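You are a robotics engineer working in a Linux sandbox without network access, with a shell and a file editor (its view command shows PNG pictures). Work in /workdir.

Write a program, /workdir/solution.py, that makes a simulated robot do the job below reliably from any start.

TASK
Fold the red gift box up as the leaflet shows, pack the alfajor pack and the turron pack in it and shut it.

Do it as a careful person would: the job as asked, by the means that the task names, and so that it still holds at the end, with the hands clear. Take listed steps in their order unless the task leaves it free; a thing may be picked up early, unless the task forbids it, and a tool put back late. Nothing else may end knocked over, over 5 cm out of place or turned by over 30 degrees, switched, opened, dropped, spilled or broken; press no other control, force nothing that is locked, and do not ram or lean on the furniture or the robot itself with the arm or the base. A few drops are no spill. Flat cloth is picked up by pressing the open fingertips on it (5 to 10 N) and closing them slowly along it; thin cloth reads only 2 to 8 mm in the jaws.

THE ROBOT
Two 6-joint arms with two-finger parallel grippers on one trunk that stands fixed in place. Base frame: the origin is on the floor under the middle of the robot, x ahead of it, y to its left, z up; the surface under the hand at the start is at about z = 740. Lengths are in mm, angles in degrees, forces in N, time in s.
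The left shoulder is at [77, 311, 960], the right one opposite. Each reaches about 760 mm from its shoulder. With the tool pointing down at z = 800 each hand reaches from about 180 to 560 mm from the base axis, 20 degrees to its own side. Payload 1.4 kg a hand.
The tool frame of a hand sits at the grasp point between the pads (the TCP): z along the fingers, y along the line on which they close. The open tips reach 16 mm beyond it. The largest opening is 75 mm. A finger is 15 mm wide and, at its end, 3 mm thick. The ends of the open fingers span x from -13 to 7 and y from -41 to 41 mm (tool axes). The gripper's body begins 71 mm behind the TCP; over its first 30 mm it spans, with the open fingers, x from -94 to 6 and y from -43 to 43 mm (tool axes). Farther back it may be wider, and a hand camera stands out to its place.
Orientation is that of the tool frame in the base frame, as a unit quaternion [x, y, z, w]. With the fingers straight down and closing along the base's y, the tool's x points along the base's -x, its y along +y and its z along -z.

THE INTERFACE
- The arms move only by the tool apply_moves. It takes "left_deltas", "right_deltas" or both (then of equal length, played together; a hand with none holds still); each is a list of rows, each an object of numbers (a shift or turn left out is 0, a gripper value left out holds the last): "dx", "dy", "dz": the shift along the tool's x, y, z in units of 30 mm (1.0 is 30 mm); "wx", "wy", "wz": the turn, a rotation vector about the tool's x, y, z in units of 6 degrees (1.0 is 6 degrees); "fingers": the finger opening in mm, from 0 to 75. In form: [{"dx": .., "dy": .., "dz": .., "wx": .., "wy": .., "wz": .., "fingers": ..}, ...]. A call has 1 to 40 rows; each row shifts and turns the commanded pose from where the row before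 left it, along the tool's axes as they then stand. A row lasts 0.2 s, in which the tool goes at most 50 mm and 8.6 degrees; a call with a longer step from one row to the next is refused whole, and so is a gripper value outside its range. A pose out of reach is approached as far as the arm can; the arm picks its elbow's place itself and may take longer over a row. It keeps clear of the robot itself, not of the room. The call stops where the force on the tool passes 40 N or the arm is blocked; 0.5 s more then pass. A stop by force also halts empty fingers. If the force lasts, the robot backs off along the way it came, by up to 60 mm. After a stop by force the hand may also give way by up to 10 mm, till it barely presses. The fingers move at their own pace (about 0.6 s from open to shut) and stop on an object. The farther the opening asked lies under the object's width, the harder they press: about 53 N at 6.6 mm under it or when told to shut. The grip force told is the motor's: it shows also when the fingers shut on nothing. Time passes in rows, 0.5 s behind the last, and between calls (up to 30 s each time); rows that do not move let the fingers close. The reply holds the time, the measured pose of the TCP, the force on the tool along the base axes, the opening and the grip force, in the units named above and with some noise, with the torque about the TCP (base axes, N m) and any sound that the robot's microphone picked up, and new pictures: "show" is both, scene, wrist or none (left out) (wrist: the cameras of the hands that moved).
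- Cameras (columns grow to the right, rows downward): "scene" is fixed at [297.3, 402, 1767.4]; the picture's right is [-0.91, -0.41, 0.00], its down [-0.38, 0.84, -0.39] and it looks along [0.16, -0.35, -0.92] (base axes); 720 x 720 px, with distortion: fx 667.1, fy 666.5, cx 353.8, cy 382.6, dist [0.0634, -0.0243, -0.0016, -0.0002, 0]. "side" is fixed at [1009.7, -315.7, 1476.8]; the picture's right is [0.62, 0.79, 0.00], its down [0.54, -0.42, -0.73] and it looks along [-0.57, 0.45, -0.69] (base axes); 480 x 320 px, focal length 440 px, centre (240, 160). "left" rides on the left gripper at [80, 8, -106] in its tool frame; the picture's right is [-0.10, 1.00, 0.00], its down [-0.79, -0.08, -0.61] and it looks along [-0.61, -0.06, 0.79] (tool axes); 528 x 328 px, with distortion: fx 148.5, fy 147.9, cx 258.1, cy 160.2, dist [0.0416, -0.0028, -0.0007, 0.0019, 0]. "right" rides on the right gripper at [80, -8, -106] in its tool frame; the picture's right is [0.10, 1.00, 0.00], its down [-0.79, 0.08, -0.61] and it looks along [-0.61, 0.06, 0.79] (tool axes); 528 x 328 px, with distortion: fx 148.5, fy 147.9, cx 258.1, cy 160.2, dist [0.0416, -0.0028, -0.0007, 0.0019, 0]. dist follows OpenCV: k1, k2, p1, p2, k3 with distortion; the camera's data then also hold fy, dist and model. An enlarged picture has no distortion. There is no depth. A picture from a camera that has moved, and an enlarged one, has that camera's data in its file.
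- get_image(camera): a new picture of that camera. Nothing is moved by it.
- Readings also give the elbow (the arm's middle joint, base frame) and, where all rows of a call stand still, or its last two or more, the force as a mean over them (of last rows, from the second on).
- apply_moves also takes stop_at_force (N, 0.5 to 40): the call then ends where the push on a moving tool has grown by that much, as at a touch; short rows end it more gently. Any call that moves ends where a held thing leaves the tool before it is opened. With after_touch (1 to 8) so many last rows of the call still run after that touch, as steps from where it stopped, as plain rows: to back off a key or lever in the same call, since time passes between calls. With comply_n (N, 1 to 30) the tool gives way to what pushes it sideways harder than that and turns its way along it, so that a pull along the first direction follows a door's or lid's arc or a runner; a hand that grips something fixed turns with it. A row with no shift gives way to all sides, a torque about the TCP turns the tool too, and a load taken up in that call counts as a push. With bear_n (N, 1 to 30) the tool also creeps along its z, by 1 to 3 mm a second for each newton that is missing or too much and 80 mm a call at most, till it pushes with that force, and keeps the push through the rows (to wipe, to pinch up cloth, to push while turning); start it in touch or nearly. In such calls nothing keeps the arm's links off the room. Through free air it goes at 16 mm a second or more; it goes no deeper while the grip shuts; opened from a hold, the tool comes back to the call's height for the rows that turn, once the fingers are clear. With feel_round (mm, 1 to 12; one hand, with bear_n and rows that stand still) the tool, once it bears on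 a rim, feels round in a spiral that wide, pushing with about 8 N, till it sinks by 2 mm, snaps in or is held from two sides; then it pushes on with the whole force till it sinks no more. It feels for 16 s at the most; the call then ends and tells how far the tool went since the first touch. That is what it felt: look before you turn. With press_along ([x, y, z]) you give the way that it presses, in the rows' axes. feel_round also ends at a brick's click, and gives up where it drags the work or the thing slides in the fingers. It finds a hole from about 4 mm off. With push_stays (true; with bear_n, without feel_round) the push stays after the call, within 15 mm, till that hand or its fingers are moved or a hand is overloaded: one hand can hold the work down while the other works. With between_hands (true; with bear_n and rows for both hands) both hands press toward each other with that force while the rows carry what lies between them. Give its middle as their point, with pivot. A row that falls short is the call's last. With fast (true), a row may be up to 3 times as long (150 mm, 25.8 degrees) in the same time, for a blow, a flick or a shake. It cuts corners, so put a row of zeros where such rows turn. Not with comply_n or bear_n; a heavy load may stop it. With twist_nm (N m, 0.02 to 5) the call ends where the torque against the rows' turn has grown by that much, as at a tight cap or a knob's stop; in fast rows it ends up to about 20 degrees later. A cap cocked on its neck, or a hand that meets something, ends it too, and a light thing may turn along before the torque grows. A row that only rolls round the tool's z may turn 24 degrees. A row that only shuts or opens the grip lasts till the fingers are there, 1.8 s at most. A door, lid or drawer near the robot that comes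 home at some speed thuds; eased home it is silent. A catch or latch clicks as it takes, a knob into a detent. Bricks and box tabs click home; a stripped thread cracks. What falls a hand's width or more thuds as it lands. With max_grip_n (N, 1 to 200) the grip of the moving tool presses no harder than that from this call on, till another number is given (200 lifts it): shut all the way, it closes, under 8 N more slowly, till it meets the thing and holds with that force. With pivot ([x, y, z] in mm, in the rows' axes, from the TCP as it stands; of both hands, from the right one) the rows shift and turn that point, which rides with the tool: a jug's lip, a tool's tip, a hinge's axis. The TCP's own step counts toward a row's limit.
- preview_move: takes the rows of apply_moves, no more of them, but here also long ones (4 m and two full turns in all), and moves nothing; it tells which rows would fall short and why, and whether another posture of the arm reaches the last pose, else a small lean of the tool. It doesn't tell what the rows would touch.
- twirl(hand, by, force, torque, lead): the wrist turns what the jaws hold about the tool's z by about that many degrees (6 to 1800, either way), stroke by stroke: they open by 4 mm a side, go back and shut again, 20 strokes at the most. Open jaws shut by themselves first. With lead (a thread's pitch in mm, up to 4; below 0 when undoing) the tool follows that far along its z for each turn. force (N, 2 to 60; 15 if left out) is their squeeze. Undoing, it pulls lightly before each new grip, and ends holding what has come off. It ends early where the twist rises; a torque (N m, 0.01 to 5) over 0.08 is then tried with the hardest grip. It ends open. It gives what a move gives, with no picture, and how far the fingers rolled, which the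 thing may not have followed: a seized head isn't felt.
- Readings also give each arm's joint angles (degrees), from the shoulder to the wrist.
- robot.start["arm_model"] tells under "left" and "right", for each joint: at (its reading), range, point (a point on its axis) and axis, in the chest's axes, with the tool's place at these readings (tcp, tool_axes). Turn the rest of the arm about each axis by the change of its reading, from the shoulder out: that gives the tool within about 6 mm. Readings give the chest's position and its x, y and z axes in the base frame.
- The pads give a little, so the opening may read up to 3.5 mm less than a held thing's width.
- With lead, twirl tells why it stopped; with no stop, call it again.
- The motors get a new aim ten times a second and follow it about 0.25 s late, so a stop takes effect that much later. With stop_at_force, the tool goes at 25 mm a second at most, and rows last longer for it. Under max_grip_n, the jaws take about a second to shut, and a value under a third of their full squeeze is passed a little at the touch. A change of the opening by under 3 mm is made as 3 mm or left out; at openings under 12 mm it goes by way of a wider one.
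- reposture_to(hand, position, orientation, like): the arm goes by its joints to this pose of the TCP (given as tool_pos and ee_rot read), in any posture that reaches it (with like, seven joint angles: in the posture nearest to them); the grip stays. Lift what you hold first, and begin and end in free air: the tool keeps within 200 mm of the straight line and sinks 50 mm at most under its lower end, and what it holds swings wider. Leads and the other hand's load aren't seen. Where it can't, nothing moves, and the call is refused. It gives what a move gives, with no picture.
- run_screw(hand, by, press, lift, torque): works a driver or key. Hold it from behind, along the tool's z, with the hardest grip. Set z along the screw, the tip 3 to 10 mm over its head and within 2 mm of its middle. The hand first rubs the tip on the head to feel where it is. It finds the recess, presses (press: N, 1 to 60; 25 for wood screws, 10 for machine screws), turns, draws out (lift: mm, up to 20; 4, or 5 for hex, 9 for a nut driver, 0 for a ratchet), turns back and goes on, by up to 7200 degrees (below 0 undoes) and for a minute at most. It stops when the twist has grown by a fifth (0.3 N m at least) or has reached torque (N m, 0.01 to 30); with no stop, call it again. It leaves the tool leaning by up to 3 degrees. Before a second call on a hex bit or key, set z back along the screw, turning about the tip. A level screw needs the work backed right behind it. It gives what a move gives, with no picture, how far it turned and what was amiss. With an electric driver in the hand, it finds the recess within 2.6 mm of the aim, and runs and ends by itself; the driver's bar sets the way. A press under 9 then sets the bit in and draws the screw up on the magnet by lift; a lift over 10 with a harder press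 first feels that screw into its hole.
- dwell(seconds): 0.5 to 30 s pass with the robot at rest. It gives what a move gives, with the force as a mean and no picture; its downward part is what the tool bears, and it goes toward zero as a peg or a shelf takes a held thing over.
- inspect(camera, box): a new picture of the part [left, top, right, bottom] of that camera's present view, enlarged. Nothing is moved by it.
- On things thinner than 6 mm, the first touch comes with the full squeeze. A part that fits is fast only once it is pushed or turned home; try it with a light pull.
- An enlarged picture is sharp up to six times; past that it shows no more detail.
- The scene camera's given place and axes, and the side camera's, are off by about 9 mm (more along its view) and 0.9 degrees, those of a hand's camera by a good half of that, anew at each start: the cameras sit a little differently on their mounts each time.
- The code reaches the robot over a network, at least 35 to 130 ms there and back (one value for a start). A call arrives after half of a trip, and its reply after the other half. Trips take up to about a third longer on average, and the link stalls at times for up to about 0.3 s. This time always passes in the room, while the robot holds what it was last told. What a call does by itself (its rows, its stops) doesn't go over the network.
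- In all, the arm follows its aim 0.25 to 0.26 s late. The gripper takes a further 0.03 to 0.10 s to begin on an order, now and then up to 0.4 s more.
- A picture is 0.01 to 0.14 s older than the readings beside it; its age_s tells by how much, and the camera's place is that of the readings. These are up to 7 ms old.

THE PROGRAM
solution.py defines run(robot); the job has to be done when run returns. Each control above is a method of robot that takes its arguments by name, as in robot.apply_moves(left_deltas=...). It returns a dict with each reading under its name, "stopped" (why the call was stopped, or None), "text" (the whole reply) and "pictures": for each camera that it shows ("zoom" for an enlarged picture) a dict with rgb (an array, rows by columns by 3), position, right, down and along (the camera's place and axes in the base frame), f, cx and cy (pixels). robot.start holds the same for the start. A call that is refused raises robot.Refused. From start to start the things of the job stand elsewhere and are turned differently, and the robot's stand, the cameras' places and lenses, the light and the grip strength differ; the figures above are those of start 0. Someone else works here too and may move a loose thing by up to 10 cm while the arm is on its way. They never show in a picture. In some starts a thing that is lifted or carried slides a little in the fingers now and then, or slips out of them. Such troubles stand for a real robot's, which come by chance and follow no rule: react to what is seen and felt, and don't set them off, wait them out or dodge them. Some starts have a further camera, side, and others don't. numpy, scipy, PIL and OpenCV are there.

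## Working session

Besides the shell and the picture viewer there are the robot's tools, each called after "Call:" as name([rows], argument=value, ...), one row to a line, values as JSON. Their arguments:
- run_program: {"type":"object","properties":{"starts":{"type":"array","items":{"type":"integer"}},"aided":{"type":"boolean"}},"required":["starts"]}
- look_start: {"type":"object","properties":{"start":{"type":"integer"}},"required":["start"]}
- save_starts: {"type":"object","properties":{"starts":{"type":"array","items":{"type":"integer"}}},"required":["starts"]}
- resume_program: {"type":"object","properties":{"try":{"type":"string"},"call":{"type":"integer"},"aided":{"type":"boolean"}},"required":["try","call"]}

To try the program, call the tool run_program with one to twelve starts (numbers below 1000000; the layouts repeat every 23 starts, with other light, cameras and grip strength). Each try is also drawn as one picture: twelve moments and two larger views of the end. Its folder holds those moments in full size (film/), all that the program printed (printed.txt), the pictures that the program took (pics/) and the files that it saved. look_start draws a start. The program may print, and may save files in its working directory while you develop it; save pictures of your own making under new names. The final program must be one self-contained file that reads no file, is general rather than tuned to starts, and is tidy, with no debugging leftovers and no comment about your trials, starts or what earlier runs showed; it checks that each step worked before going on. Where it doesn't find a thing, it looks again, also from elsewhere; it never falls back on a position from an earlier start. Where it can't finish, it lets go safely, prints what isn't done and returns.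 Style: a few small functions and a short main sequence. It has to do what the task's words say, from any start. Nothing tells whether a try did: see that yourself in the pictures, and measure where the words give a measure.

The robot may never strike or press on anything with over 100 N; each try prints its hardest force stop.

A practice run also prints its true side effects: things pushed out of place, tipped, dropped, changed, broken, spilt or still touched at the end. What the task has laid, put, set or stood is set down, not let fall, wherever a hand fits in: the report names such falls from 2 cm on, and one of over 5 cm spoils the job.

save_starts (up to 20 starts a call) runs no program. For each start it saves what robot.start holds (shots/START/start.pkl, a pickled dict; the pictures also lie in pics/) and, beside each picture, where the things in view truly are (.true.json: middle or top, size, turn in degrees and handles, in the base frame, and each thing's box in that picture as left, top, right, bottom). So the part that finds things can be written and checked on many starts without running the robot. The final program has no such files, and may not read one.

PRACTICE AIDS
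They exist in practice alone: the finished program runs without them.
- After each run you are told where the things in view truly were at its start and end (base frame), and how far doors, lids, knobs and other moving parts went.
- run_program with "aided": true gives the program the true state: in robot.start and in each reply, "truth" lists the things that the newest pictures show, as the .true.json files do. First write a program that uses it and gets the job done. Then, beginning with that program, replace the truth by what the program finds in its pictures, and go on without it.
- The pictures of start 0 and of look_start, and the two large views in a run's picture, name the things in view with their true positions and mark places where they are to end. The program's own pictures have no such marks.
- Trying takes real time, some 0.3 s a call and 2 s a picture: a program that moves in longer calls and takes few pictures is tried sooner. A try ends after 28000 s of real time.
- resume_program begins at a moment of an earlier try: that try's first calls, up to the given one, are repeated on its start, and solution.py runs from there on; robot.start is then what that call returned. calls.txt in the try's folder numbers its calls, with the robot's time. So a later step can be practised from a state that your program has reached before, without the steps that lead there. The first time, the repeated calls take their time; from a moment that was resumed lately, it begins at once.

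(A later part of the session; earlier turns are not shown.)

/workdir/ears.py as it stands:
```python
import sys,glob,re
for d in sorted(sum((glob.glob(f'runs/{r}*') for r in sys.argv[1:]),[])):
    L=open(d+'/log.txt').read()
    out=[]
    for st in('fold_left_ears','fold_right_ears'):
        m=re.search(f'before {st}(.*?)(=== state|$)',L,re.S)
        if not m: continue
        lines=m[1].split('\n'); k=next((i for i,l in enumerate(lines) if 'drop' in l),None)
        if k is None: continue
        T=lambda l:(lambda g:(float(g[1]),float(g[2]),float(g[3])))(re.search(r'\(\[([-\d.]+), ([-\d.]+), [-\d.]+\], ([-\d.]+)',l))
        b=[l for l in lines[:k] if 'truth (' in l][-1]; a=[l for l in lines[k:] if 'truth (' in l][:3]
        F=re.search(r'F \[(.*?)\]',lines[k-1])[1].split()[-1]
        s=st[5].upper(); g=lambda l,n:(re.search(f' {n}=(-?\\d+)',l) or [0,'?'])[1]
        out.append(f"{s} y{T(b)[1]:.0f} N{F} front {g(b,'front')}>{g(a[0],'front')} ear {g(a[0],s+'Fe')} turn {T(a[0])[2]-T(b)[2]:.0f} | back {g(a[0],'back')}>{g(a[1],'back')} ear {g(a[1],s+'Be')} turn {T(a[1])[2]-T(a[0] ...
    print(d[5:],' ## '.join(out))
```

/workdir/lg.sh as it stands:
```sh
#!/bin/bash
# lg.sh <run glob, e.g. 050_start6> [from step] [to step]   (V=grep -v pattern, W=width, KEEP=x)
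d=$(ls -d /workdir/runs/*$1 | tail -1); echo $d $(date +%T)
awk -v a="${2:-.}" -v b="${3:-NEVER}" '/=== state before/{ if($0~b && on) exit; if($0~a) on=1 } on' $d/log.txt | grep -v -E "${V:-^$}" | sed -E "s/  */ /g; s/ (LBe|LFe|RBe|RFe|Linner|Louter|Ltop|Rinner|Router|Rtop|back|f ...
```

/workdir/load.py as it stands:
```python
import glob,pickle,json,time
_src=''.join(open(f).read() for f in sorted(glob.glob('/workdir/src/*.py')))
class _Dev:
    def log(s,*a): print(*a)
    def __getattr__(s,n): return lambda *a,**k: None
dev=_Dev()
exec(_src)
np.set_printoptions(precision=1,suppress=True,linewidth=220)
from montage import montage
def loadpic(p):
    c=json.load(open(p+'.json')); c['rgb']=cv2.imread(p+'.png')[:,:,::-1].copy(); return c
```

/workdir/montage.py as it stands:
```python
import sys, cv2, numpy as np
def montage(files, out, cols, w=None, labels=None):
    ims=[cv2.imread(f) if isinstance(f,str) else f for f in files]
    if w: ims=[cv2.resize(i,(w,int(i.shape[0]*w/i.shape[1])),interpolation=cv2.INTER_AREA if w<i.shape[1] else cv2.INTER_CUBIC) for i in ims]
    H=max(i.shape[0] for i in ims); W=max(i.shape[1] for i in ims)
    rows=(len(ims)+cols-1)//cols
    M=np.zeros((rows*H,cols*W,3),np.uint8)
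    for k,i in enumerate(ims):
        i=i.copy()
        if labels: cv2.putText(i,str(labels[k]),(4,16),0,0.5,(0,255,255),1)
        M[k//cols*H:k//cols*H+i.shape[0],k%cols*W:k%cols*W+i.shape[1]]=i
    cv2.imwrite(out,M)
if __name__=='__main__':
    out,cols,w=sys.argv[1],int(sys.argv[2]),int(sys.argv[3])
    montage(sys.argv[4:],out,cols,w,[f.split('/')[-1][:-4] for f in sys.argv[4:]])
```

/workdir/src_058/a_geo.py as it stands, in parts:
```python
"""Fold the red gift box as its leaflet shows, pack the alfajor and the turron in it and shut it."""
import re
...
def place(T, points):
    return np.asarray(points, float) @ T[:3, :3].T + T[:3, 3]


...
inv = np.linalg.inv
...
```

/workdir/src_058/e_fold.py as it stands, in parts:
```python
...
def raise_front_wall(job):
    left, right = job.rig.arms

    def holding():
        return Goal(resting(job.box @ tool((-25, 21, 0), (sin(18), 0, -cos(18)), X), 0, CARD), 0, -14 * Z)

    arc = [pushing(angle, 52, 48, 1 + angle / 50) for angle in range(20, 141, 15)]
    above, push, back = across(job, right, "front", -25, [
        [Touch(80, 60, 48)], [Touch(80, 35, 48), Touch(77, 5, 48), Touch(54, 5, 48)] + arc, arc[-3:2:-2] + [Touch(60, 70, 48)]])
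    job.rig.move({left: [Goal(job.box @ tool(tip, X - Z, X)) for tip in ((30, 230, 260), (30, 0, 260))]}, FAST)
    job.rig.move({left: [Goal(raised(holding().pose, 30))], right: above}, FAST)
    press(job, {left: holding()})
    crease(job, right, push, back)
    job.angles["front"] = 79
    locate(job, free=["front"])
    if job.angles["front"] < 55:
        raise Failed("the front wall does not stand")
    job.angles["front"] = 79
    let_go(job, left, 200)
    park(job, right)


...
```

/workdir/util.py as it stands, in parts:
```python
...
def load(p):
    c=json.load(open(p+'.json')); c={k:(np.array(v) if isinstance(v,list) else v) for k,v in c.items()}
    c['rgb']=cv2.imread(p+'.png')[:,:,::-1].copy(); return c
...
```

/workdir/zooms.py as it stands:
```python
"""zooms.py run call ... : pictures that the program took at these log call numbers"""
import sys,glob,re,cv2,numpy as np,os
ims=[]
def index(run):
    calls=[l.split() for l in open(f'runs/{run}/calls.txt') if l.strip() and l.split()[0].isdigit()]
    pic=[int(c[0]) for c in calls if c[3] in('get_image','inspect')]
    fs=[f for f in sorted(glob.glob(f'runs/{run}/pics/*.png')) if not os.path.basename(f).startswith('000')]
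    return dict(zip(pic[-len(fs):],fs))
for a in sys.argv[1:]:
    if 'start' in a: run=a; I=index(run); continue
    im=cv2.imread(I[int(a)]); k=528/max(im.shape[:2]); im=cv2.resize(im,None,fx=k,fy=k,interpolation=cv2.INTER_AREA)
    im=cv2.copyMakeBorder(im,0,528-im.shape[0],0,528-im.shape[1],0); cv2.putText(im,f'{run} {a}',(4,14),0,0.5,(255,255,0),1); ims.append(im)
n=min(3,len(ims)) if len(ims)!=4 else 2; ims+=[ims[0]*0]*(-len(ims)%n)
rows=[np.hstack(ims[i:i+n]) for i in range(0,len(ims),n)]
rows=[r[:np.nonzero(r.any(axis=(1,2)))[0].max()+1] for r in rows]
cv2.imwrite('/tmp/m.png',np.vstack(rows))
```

View /tmp/m.png

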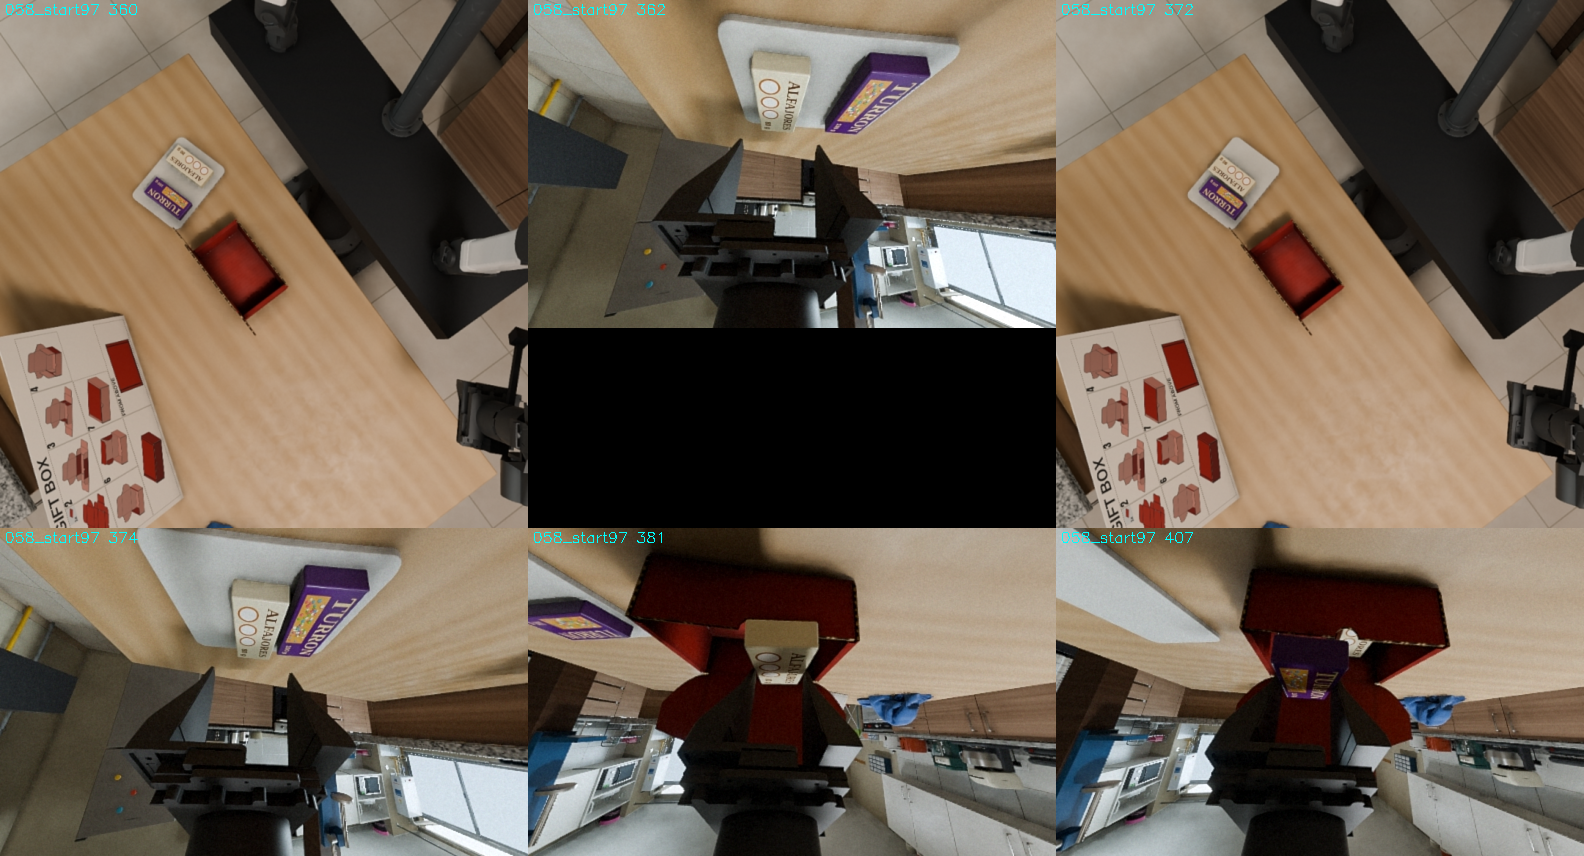

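```bash
cd /workdir && V="scene fit|truth" ./lg.sh 058_start102 loosen_front loosen_flap | sed -n '1,75p' | cut -c1-150
```

```text
/workdir/runs/058_start102 04:05:34
[35 41s] === state before loosen_front call 35
[36 41s] stroke 6 of 6 [array([[0., 267., 0.]]), array([[0., -88., 0.]])]
[37 53s] L tip [400.7 382.4 772.3] off [1.3 2.5 2.7] F [-0.4 -1.5 0.4] w 0.0
[37 53s] R tip [545.5 54.9 777.3] off [1.7 -0.7 5.1] F [-0.3 0.1 0.5] w 0.0
[39 54s] L tip [400.1 382.1 745.8] off [0.7 2.2 1.3] F [0.8 1. -0.1] w 0.0
[39 54s] R tip [544.6 55.1 749.2] off [0.8 -0.5 2. ] F [1. -0.7 0.3] w 0.0
[40 55s] L tip [400. 383. 742.9] off [0.6 3. -1.6] F [0.2 0.6 3.2] w 0.0
[40 55s] R tip [541.6 52.3 743.4] off [-2.2 -3.3 -3.8] F [-0.3 -0.7 1.7] w 0.0
[41 56s] L tip [400.5 383.6 743.8] off [1.1 3.7 -0.7] F [-0.3 1.8 6.4] w 0.0
[41 56s] R tip [543.5 53.5 748.9] off [-0.3 -2.1 1.7] F [0.1 -3. 12. ] w 0.0
[42 57s] L tip [401.2 383.8 744.5] off [1.8 3.9 -0.1] F [0.5 2.3 10.2] w 0.0
[42 57s] R tip [543.1 53.5 746.8] off [-0.7 -2.1 -0.3] F [0.1 -2.5 11.2] w 0.0
[42 57s] drop [-2.4, -2.4] [False, True, True]
[43 59s] L tip [302.8 353.4 745.3] off [-0.7 -1.3 0.7] F [1.7 2.4 9.1] w 0.0
[43 59s] R tip [458.9 31.6 745.3] off [11. 1.2 -0.6] F [5.2 -1.5 10.7] w 0.0
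[44 60s] L tip [303.2 352.9 814.4] off [1.2 -0.3 0.7] F [-0.6 0.3 -0.9] w 0.0
[44 60s] R tip [455.8 31.1 811.1] off [0.2 0.6 -1.1] F [-0.1 0.4 -0.8] w 0.0
[45 60s] stroke 5 of 5 [array([[0., 267., 0.]]), array([[0., -88., 0.]])]
[46 63s] L tip [313.5 348.1 766.7] off [4.7 -1.7 -2.9] F [0.4 -0.1 -0.6] w 0.0
[46 63s] R tip [472.2 35.3 772.1] off [2.5 2. 1. ] F [-1.3 -0.7 0.6] w 0.0
[48 65s] L tip [310. 348.2 745.2] off [1.2 -1.6 0.7] F [-1.1 1.5 3.6] w 0.0
[48 65s] R tip [471.6 34.9 747.6] off [2. 1.5 1.4] F [1. 0.9 -0.7] w 0.0
[49 66s] L tip [309.8 348.7 745. ] off [1.1 -1.1 0.5] F [-0.6 -0.3 3.9] w 0.0
[49 66s] R tip [472.4 33.5 746.4] off [2.7 0.1 0.3] F [2.8 0.4 4.4] w 0.0
[50 67s] L tip [309.9 349.3 744.3] off [1.1 -0.5 -0.2] F [0.3 -1.8 3.9] w 0.0
[50 67s] R tip [470.5 32.9 744.5] off [0.8 -0.5 -1.6] F [-1.1 -1.7 6.4] w 0.0
[51 68s] L tip [310.3 349.6 744. ] off [1.6 -0.1 -0.5] F [0.7 -1.1 7.3] w 0.0
[51 68s] R tip [472.4 33.5 747.3] off [2.8 0.2 1.2] F [2.8 -1.7 11.4] w 0.0
[51 68s] drop [-1.9, -3.1] [True, True, True]
[52 69s] !! left hand out of reach, approached as far as the arm can: row 2 (row 2: the arm would meet the robot's body; short by 5.0 mm and 0.0 degre
[52 69s] L tip [295.3 349.8 745.1] off [-58.3 -20.2 0.5] F [2.8 0.7 7. ] w 0.0
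[52 69s] R tip [461. 34.9 746.1] off [45.8 14.5 0.6] F [6.5 -2. 10.6] w 0.0
[52 69s] FAILED loosen_front a move was cut short: a pose was out of reach
[53 70s] L tip [296.5 343.9 750.1] off [2.1 -5.9 5.8] F [2.4 -0.1 10. ] w 14.4
[53 70s] R tip [456.2 39.6 750.8] off [-1. 5.6 8.4] F [3.7 -1.3 14.1] w 14.4
[54 71s] L tip [283.6 387. 788.5] off [-3.8 4.9 -6.2] F [-0.3 -0.1 0.3] w 15.2
[55 73s] L tip [233.1 480.1 964.1] off [2.6 -2.7 4.1] F [-0.1 0.1 0.5] w 15.2
[56 74s] R tip [443.7 -7.8 780.5] off [-17.1 -7.1 -11. ] F [0.2 0.1 -0.2] w 15.2
[57 77s] !! right hand out of reach, approached as far as the arm can: row 9 (row 9: joint 4 at its end (1 is at the shoulder); short by 49.0 mm and 9
[57 77s] R tip [283.7 -465.2 1052.7] off [53.2 17.7 92.7] F [0.7 -0.3 1. ] w 15.2
[59 77s] stroke 4 of 4 [array([[0., 267., 0.]]), array([[0., -88., 0.]])]
[60 81s] L tip [294.3 344.6 769.8] off [-1.8 -1.5 0.3] F [-1.8 -0.2 0.8] w 0.0
[60 81s] R tip [458.5 32.3 769.6] off [4.8 4.3 -1.4] F [-0.6 1.3 -0.5] w 0.0
[62 82s] L tip [296.8 345.2 745.5] off [0.7 -1. 1. ] F [-0.4 0.7 5.3] w 0.0
[62 82s] R tip [452.1 26.9 745.4] off [-1.7 -1.2 -0.5] F [-0.3 0.1 0.2] w 0.0
[63 83s] L tip [297.4 345.5 745.2] off [1.3 -0.6 0.6] F [-0.6 2.8 7.6] w 0.0
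[63 83s] R tip [451.7 27.3 745. ] off [-2.1 -0.7 -0.9] F [0.3 -0.9 4.1] w 0.0
[64 84s] L tip [298.2 346.7 743.8] off [2.1 0.5 -0.8] F [1.2 2.6 7.2] w 0.0
[64 84s] R tip [451.3 27.4 744.9] off [-2.5 -0.6 -1. ] F [-0.8 -1.8 7.4] w 0.0
[65 85s] L tip [297.8 346.6 744.2] off [1.7 0.5 -0.3] F [-0.5 3.1 11.1] w 0.0
[65 85s] R tip [452.2 27.9 747. ] off [-1.6 -0.1 1.1] F [1.3 -2. 11.6] w 0.0
[65 85s] drop [-2.4, -4.0] [True, True, True]
[66 86s] L tip [349.7 368.3 744.9] off [-3.9 -1.8 0.4] F [-4.5 0.2 9.4] w 0.0
[66 86s] R tip [416.2 23. 746.1] off [0.9 2.6 0.6] F [4.3 -0.3 12.8] w 0.0
[67 88s] L tip [350.5 369.1 809.7] off [-0.3 -0.1 -3.6] F [0.3 1.2 -0.3] w 0.0
[67 88s] R tip [411.6 20.3 809.8] off [-2.1 -1.1 -2. ] F [2.2 0.3 -0.5] w 0.0
[69 91s] R tip [231.6 -485.1 959.5] off [1.1 -2.2 -0.5] F [0.5 -1.1 0.2] w 0.0
[70 94s] L tip [401.6 11.5 768. ] off [0.4 3.7 -4. ] F [-1. 1.6 0.4] w 74.7
[72 94s] hand fit [403.1 107.8] 14.5 79 {}
[73 96s] L tip [406.1 5.4 744.3] off [2.8 -2.1 2.4] F [2. 0.3 4.9] w 74.7
[74 97s] L tip [406.6 4.1 745.1] off [3.3 -3.4 3.2] F [2.3 -1.4 15. ] w 74.7
[75 98s] L tip [405.5 4.9 741.1] off [2.2 -2.6 -0.9] F [0.1 1.8 19. ] w 74.7
[76 99s] L tip [406.1 4.6 742.5] off [2.8 -2.9 0.6] F [0.4 1.5 25.7] w 74.7
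[76 99s] drop [0.8] [True, True, True]
[77 100s] !! stopped in row 2 (left hand): the force on the tool passed its limit at 40 N (the readings are from after the stop); the commanded pose i
[77 100s] L tip [403.4 6.7 741. ] off [1.7 -7.2 -5.2] F [0.1 0.1 3.6] w 71.8
[77 100s] FAILED loosen_front a move was cut short: stopped in row 2 (left hand): the force on the tool passed its limit at 40 N (the readings are fro
[78 100s] L tip [403.4 7.6 741.5] off [0.3 0.7 1.2] F [0.4 0.5 5.5] w 74.7
[78 100s] R tip [230.2 -484.3 958.5] off [-0.1 -0.1 0. ] F [-0.6 -0.4 0. ] w 15.2
[79 102s] L tip [405.6 5.6 795.1] off [1.5 -0.3 -5.3] F [-0.1 0.1 -0.7] w 74.7
[80 104s] L tip [233.3 484.4 957. ] off [2.8 1.6 -3. ] F [0.5 1.5 0. ] w 74.7
[81 105s] R tip [230.5 -483.5 988.4] off [0.1 0.8 -0. ] F [-0.7 1.5 -0.8] w 15.2
[82 106s] R tip [231.3 -481.9 960.5] off [0.8 0.9 0.5] F [-0.2 0.2 0.3] w 15.2
[85 109s] R tip [229.7 -483.7 961.2] off [-0.8 -0.8 1.2] F [-0.1 -0.6 0.9] w 15.2
```

```bash
cd /workdir && ./lg.sh 058_start92 fold_left_ears fold_right_ears | sed -n '14,48p' | cut -c1-170; python3 ears.py 058
```

```text
[118 190s] truth ([443.0, 121.0, 742.0], -84.0, 1) back=76 front=78
[120 193s] L tip [315. 166.8 836.7] off [0.9 -0.3 0.3] F [0.9 -0.1 -0.2] w 30.3
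[121 196s] L tip [232.5 482.8 961.8] off [2. -0.1 1.8] F [1. 1.3 1.1] w 30.3
[122 199s] L tip [335.3 286.4 788.7] off [-0.7 0.2 -0.3] F [-0.5 0.5 0.5] w 0.0
[122 199s] R tip [442.5 -46.7 773.9] off [-0.3 1.5 -0.2] F [-1.9 -0.7 1. ] w 0.0
[123 199s] scene fit [437.6 136.6] -83.4 [227, 225] {'back': 75}
[124 199s] hand fit [433.2 134.6] -83.5 258 {'back': 75}
[125 201s] R tip [443.9 -50. 744.7] off [-0.5 0.3 0.6] F [0.9 1.4 -0.3] w 0.0
[126 202s] R tip [444.3 -49.1 745.3] off [-0.1 1.2 1.2] F [1.1 0.2 10.1] w 0.0
[127 203s] R tip [444.5 -49.7 744.1] off [0.1 0.6 -0. ] F [0. 1.2 12.5] w 0.0
[128 204s] R tip [444. -49.9 743.3] off [-0.4 0.5 -0.8] F [-0.7 -0.6 15.2] w 0.0
[128 204s] drop [-4.0] [True, True, True]
[129 208s] L tip [391.7 192.2 769.3] off [-4.9 -0.6 -1.3] F [0.9 1.1 0. ] w 0.0
[130 208s] truth ([468.0, 117.0, 742.0], -91.0, 0) LFe=5
[132 214s] L tip [368.8 287.9 765.8] off [0.2 0.6 -0.5] F [0.4 -1.3 0.3] w 0.0
[133 220s] L tip [458.3 198.7 773.9] off [0.7 -1.1 1.4] F [-0.8 0.6 0.8] w 0.0
[134 220s] truth ([470.0, 117.0, 742.0], -91.0, 0) back=74 front=78 LFe=5
[136 226s] L tip [465.8 298.4 780.2] off [-1. -0.2 -0.4] F [-2. -0.9 -0.2] w 0.0
[137 227s] R tip [443.5 -53.3 799. ] off [0.1 -0.7 -2.2] F [0.2 0.7 -1. ] w 0.0
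[138 229s] L tip [330.8 281.2 786.7] off [0.5 -0.7 -0.5] F [1.1 0.8 0.1] w 0.0
[139 229s] truth ([470.0, 117.0, 742.0], -91.0, 0) front=78 LFe=5
[139 229s] scene fit [463.1 132.5] -90.5 [173, 185] {'back': 74, 'left front ear': 72, 'left back ear': 5}
[140 229s] truth ([470.0, 117.0, 742.0], -91.0, 0) front=78 LFe=5
[140 229s] hand fit [460.6 129.8] -90.7 239 {'back': 74, 'left front ear': 69, 'left back ear': 0}
[141 231s] L tip [329.2 280.3 825.6] off [-1.1 -0.6 -0.9] F [0.4 0.3 -0.9] w 0.0
[141 231s] FAILED fold_left_ears an ear is not folded in
[142 233s] L tip [328.5 280.1 825.5] off [-0.7 -0.1 -0.2] F [0.6 -0.3 0.1] w 15.0
[142 233s] R tip [443.9 -53.4 798.5] off [0.3 0.1 -0.8] F [0.8 1. -0.2] w 15.0
[143 234s] L tip [308. 318.3 866.7] off [-1.4 0.3 -1.2] F [0.2 -0.6 -0.1] w 15.0
[144 236s] L tip [229.7 482.2 960.8] off [-0.8 -0.7 0.8] F [-0.8 -0.8 -0.2] w 15.0
[145 238s] R tip [433.8 -58.8 854.7] off [-0.8 0.1 -2.7] F [0.1 1.3 -0.7] w 15.0
[146 240s] R tip [229.7 -483.1 960.4] off [-0.8 -0.3 0.4] F [-1.3 0.7 0.1] w 15.0
[147 240s] truth ([470.0, 117.0, 742.0], -91.0, 0) front=78 LFe=5
[147 240s] scene fit [461.7 132.6] -90.9 [234, 234] {'back': 73}
[148 240s] truth ([470.0, 117.0, 742.0], -91.0, 0) front=78 LFe=5
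058_start100 L y116 N16.4 front 79>74 ear 136 turn -1 | back 76>68 ear 131 turn 1 ## R y116 N17.2 front 74>73 ear 131 turn 0 | back 68>68 ear 127 turn 0
058_start101 L y145 N16.4 front ?>74 ear 137 turn 0 | back 75>68 ear 133 turn 0 ## R y145 N15.7 front 73>73 ear 131 turn 0 | back 68>68 ear 126 turn 0
058_start102 L y196 N16.1 front 78>73 ear 135 turn 0 | back 74>68 ear 134 turn 0 ## R y196 N14.2 front 73>73 ear 129 turn 0 | back 68>66 ear 130 turn 0
058_start104 L y126 N17.1 front ?>74 ear 136 turn 0 | back 75>68 ear 134 turn 0 ## R y126 N15.3 front 73>73 ear 134 turn 0 | back 68>68 ear 128 turn 0
058_start106 L y113 N15.7 front 78>75 ear 137 turn 0 | back 75>70 ear 132 turn 0 ## R y113 N18.6 front 73>73 ear 130 turn 0 | back 70>68 ear 127 turn 0
058_start107 L y250 N16.7 front 78>73 ear 138 turn 0 | back 68>66 ear 136 turn 0 ## R y250 N19.2 front 72>72 ear 132 turn 0 | back 66>66 ear 128 turn 0
058_start108 L y145 N15.9 front 78>74 ear 137 turn 0 | back 71>66 ear 132 turn 0 ## R y145 N15.2 front 73>73 ear 133 turn 0 | back 66>65 ear 127 turn 0
058_start110 L y154 N16.4 front 78>74 ear 136 turn 0 | back 75>68 ear 133 turn 0 ## R y154 N12.9 front 74>74 ear 133 turn 0 | back 68>66 ear 131 turn 0
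058_start92 L y121 N15.2 front 78>89 ear 5 turn -7 | back ?>74 ear ? turn 0 ## R y117 N17. front ?>73 ear 132 turn 0 | back 67>67 ear 127 turn 0
058_start97 L y140 N15.7 front 78>71 ear 136 turn -1 | back 72>65 ear 133 turn 0 ## R y140 N15.6 front 71>70 ear 133 turn 0 | back 65>64 ear 129 turn 0
058_start98 L y99 N15. front 78>74 ear 140 turn 0 | back 74>69 ear 130 turn 0 ## R y99 N16.4 front 72>72 ear 132 turn 0 | back 69>66 ear 129 turn 0
058_start99 L y112 N17.7 front 78>73 ear 137 turn 0 | back 75>68 ear 131 turn 0 ## R y112 N13.5 front 72>72 ear 130 turn 0 | back 68>67 ear 126 turn 0
```

```bash
cd /workdir && export OMP_NUM_THREADS=1 && cat > t60.py <<'E'
import glob,pickle,re,sys
exec(open('load.py').read())
for d in sorted(glob.glob('runs/058*'))+['runs/056_start15','runs/056_start3']:
    for p in sorted(glob.glob(d+'/look_*_left.pkl')):
        L=pickle.load(open(p,'rb'))
        if L['step']=='fold_left_ears' and 'front' in L['angles']:
            T=L['truth']; tip=place(inv(L['box'])@L['tools'][0],(1,0,16))
            if tip[0]<-130:
                print(d[5:],p[-12:-9],tip,{k.replace('left ','L'):T[k]['now'] for k in('left outer wall','left wall top','left inner wall','left front ear','front wall') if k in T},T['red gift box']['centre'],T['red gift box']['tilt'])
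                break
E
python3 t60.py; python3 zooms.py 058_start92 124 130 140 056_start15 135 141 058_start99 $(grep -A30 "before fold_left_ears" runs/058_start99/log.txt | grep "hand fit" | sed -n 2p | sed -E 's/\[([0-9]+) .*/\1/')
```

```text
058_start100 125 [-156.9  -84.5   49. ] {'Louter wall': 0.2, 'Lwall top': -0.1, 'Linner wall': -0.0, 'Lfront ear': -1.3, 'front wall': 78.8} [429.0, 116.0, 741.0] 0
058_start101 160 [-157.6  -84.4   50.2] {'Louter wall': 0.1, 'Lwall top': -0.1, 'Linner wall': -0.1, 'Lfront ear': -1.3, 'front wall': 78.2} [426.0, 145.0, 741.0] 0
058_start102 152 [-158.2  -85.    49.7] {'Louter wall': 0.0, 'Lwall top': -0.0, 'Linner wall': 0.0, 'Lfront ear': -1.1, 'front wall': 78.5} [418.0, 196.0, 741.0] 0
058_start104 163 [-157.6  -84.6   48.9] {'Louter wall': 0.0, 'Lwall top': 0.4, 'Linner wall': 0.1, 'Lfront ear': -1.2, 'front wall': 78.7} [411.0, 126.0, 741.0] 0
058_start106 187 [-158.3  -81.7   49.2] {'Louter wall': 0.2, 'Lwall top': -0.1, 'Linner wall': -0.1, 'Lfront ear': -1.3, 'front wall': 78.3} [441.0, 113.0, 741.0] 0
058_start107 164 [-157.6  -84.9   49.3] {'Louter wall': 0.1, 'Lwall top': -0.0, 'Linner wall': -0.1, 'Lfront ear': -0.4, 'front wall': 78.4} [449.0, 250.0, 741.0] 0
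058_start108 149 [-157.9  -85.8   47.6] {'Louter wall': 0.1, 'Lwall top': -0.1, 'Linner wall': -0.1, 'Lfront ear': -1.3, 'front wall': 78.3} [433.0, 145.0, 741.0] 0
058_start110 169 [-158.7  -84.4   49.2] {'Louter wall': 0.1, 'Lwall top': -0.1, 'Linner wall': -0.1, 'Lfront ear': -1.2, 'front wall': 78.2} [425.0, 154.0, 741.0] 0
058_start92 124 [-158.2  -84.9   48.7] {'Louter wall': 0.1, 'Lwall top': -0.1, 'Linner wall': -0.0, 'Lfront ear': -0.6, 'front wall': 78.3} [443.0, 121.0, 741.0] 0
058_start97 158 [-157.2  -84.2   51.7] {'Louter wall': 0.2, 'Lwall top': -0.2, 'Linner wall': -0.1, 'Lfront ear': 0.3, 'front wall': 76.4} [423.0, 140.0, 741.0] 0
058_start98 187 [-157.4  -84.5   49.6] {'Louter wall': 0.1, 'Lwall top': -0.1, 'Linner wall': -0.1, 'Lfront ear': -0.0, 'front wall': 78.2} [460.0, 99.0, 741.0] 0
058_start99 117 [-159.2  -85.9   47.5] {'Louter wall': 0.1, 'Lwall top': -0.1, 'Linner wall': -0.1, 'Lfront ear': -0.2, 'front wall': 78.1} [444.0, 112.0, 741.0] 0
056_start15 135 [-158.5  -86.3   63.8] {'Louter wall': 0.1, 'Lwall top': -0.1, 'Linner wall': -0.1, 'Lfront ear': -1.4, 'front wall': 78.6} [432.0, 241.0, 741.0] 0
056_start3 130 [-158.5  -86.5   64.3] {'Louter wall': 0.1, 'Lwall top': -0.1, 'Linner wall': -0.0, 'Lfront ear': -0.2, 'front wall': 77.9} [443.0, 250.0, 741.0] 0
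```

View /tmp/m.png

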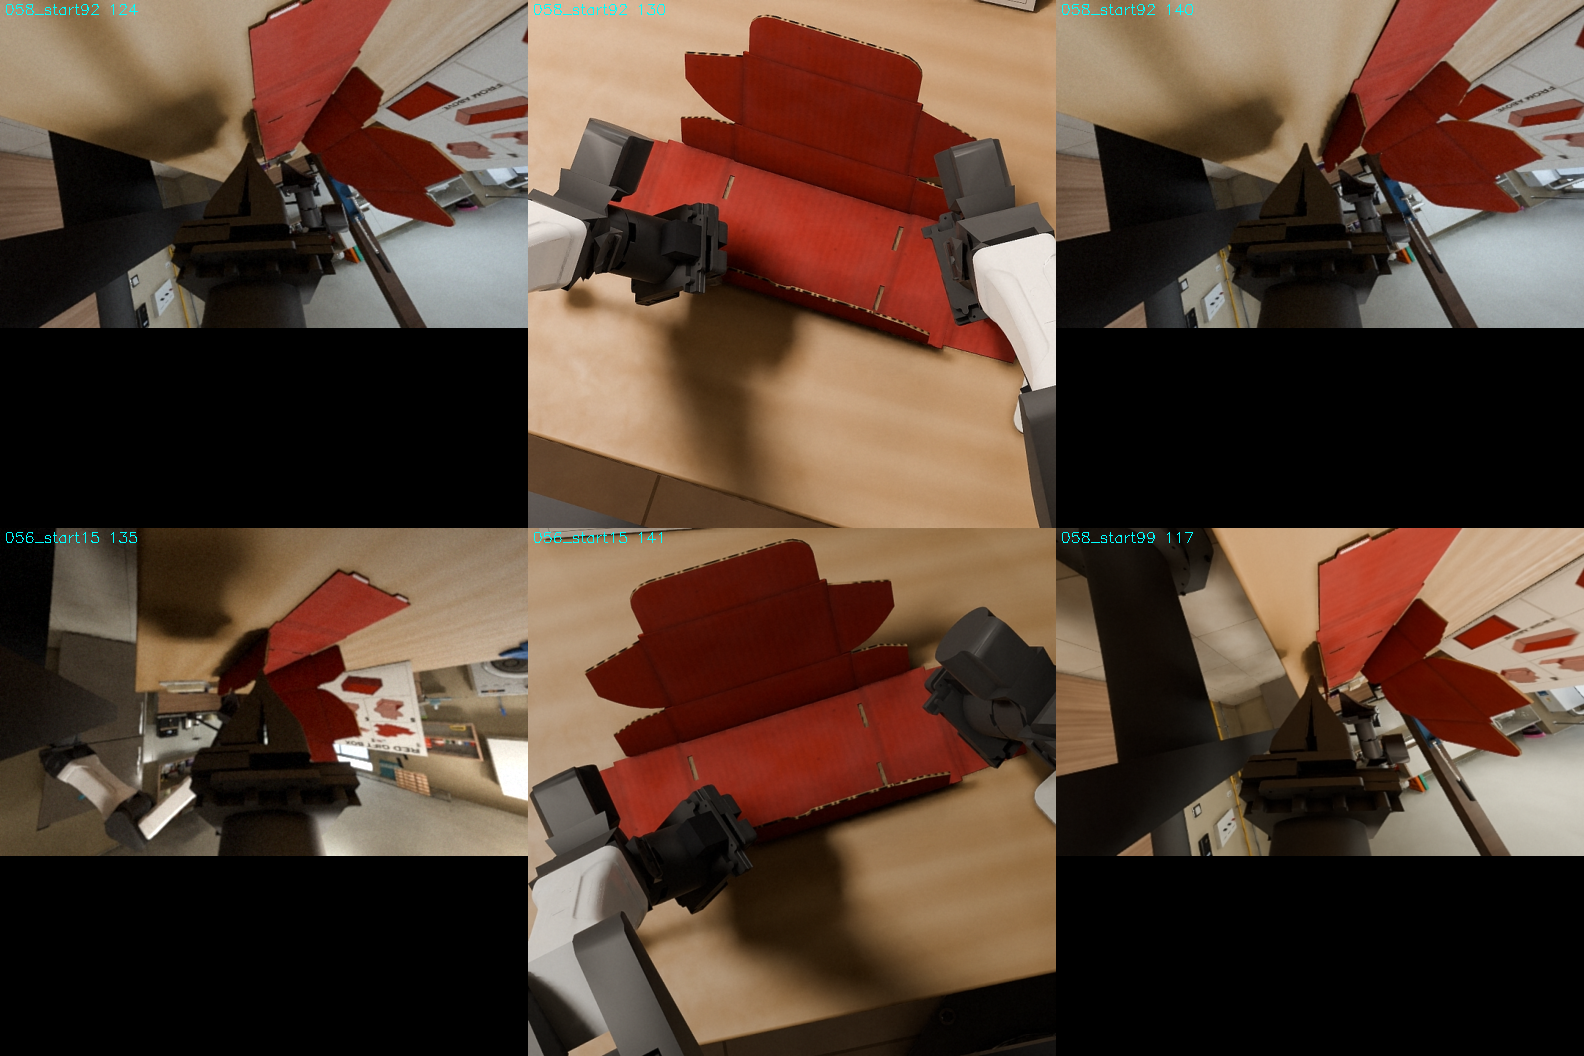

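```bash
cd /workdir && V="^$" ./lg.sh 058_start107 shut_lid | sed -E 's/ (L|R)(inner|top|wing)=[0-9]+//g' | sed -n '6,24p' | cut -c1-150; echo; ./lg.sh 058_start110 close_left_side pack_alf | sed -E 's/ (R)(inner|top|wing)=[0-9]+//g' | grep -E "truth|fit|FAIL" | sed -n '1,26p' | cut -c1-150
```

```text
[369 593s] truth ([448.0, 133.0, 741.0], -80.0, 0) lid=32 flap=54
[370 593s] truth ([448.0, 133.0, 741.0], -80.0, 0) lid=32 flap=54
[370 593s] side look 301 {'lid': 37, 'flap': 54}
[371 596s] L tip [530.1 150.9 829.3] off [2.4 -4.6 3.3] F [0. 0. 0.3] w 0.0
[372 598s] L tip [494.7 148.2 773.5] off [2.4 -0.3 -2.5] F [2.5 -0.4 -0.5] w 0.0
[373 600s] R tip [413.6 143.3 941.4] off [-1.1 0. -0.2] F [2.1 1.5 1. ] w 75.1
[374 600s] truth ([442.0, 131.0, 741.0], -79.0, 0) lid=32 flap=54
[374 600s] scene fit [428.1 135.4] -77.5 [137, 136] {}
[375 600s] truth ([442.0, 131.0, 741.0], -79.0, 0) lid=32 flap=54
[375 600s] hand fit [429. 135.6] -77.5 30 {}
[376 604s] R tip [435.3 147.6 872.2] off [9.8 2.6 5.4] F [1.3 1.2 0.7] w 42.8
[377 604s] truth ([442.0, 131.0, 741.0], -79.0, 0) lid=53 flap=55
[378 607s] R tip [416.6 143.6 850.6] off [13.6 3.6 13.3] F [2.4 0.6 1.1] w 39.4
[379 607s] truth ([442.0, 131.0, 741.0], -79.0, 0) lid=71 flap=55
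[380 608s] R tip [411.5 142.4 839.1] off [13.8 3.5 15.9] F [1.9 -0.3 2.6] w 39.4
[381 608s] truth ([442.0, 131.0, 741.0], -79.0, 0) lid=79 flap=55
[382 614s] R tip [375.6 136.8 808.5] off [3.1 3.5 2.6] F [0.3 -0.7 9.7] w 75.1
[383 615s] L tip [531.9 157.6 841.5] off [-1.1 -0.9 -4.5] F [-0.2 -0.6 -0.9] w 0.0
[385 621s] R tip [373.8 135.1 864. ] off [-0.5 0.1 -0.6] F [1.3 1.1 -0.8] w 75.1

[256 418s] truth ([430.0, 151.0, 741.0], -85.0, 0) LBe=77 LFe=78
[256 418s] scene fit [438.7 129.3] -86.1 [178, 178] {}
[257 418s] truth ([430.0, 151.0, 741.0], -85.0, 0) LBe=77 LFe=78
[257 418s] hand fit [438.4 126.4] -86.2 90 {}
[260 426s] truth ([426.0, 138.0, 822.0], -84.0, 59) LBe=86 Louter=59
[263 434s] truth ([427.0, 90.0, 741.0], -84.0, 0) LBe=79 LFe=82 Louter=28
[263 434s] scene fit [443.3 66.2] -84.6 [130, 134] {'left outer': 17}
[265 436s] truth ([427.0, 90.0, 741.0], -84.0, 0) LBe=79 LFe=82 Louter=28
[265 436s] scene fit [443.8 66.1] -84.5 [174, 172] {}
[266 436s] truth ([427.0, 90.0, 741.0], -84.0, 0) LBe=79 LFe=82 Louter=28
[266 436s] hand fit [436.7 63.3] -84.8 57 {}
[269 443s] truth ([420.0, 148.0, 787.0], -83.0, 28) LBe=80 LFe=82 Louter=28
[272 452s] truth ([431.0, 92.0, 741.0], -84.0, 0) LBe=79 LFe=82 Louter=26
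[272 452s] scene fit [446.1 68.8] -84.8 [160, 159] {'left outer': 9}
[274 454s] truth ([431.0, 92.0, 741.0], -84.0, 0) LBe=79 LFe=82 Louter=26
[274 454s] scene fit [446.3 67.9] -84.6 [183, 183] {}
[275 454s] truth ([431.0, 92.0, 741.0], -84.0, 0) LBe=79 LFe=82 Louter=26
[275 454s] hand fit [440.2 64.2] -84.7 59 {}
[278 461s] truth ([426.0, 137.0, 822.0], -85.0, 59) LBe=86 Louter=59
[281 469s] truth ([425.0, 94.0, 741.0], -85.0, 0) LBe=80 LFe=83 Louter=29
[281 469s] scene fit [441.1 69.9] -84.9 [135, 137] {'left outer': 20}
[281 469s] FAILED close_left_side the left side wall does not stand off the table
[287 478s] truth ([425.0, 94.0, 741.0], -85.0, 0) LBe=80 LFe=83 Louter=29
[287 478s] scene fit [440.8 69.2] -84.8 [205, 204] {}
[289 481s] truth ([425.0, 94.0, 741.0], -85.0, 0) LBe=80 LFe=83 Louter=29
[289 481s] scene fit [441.3 69.6] -84.9 [176, 176] {}
```

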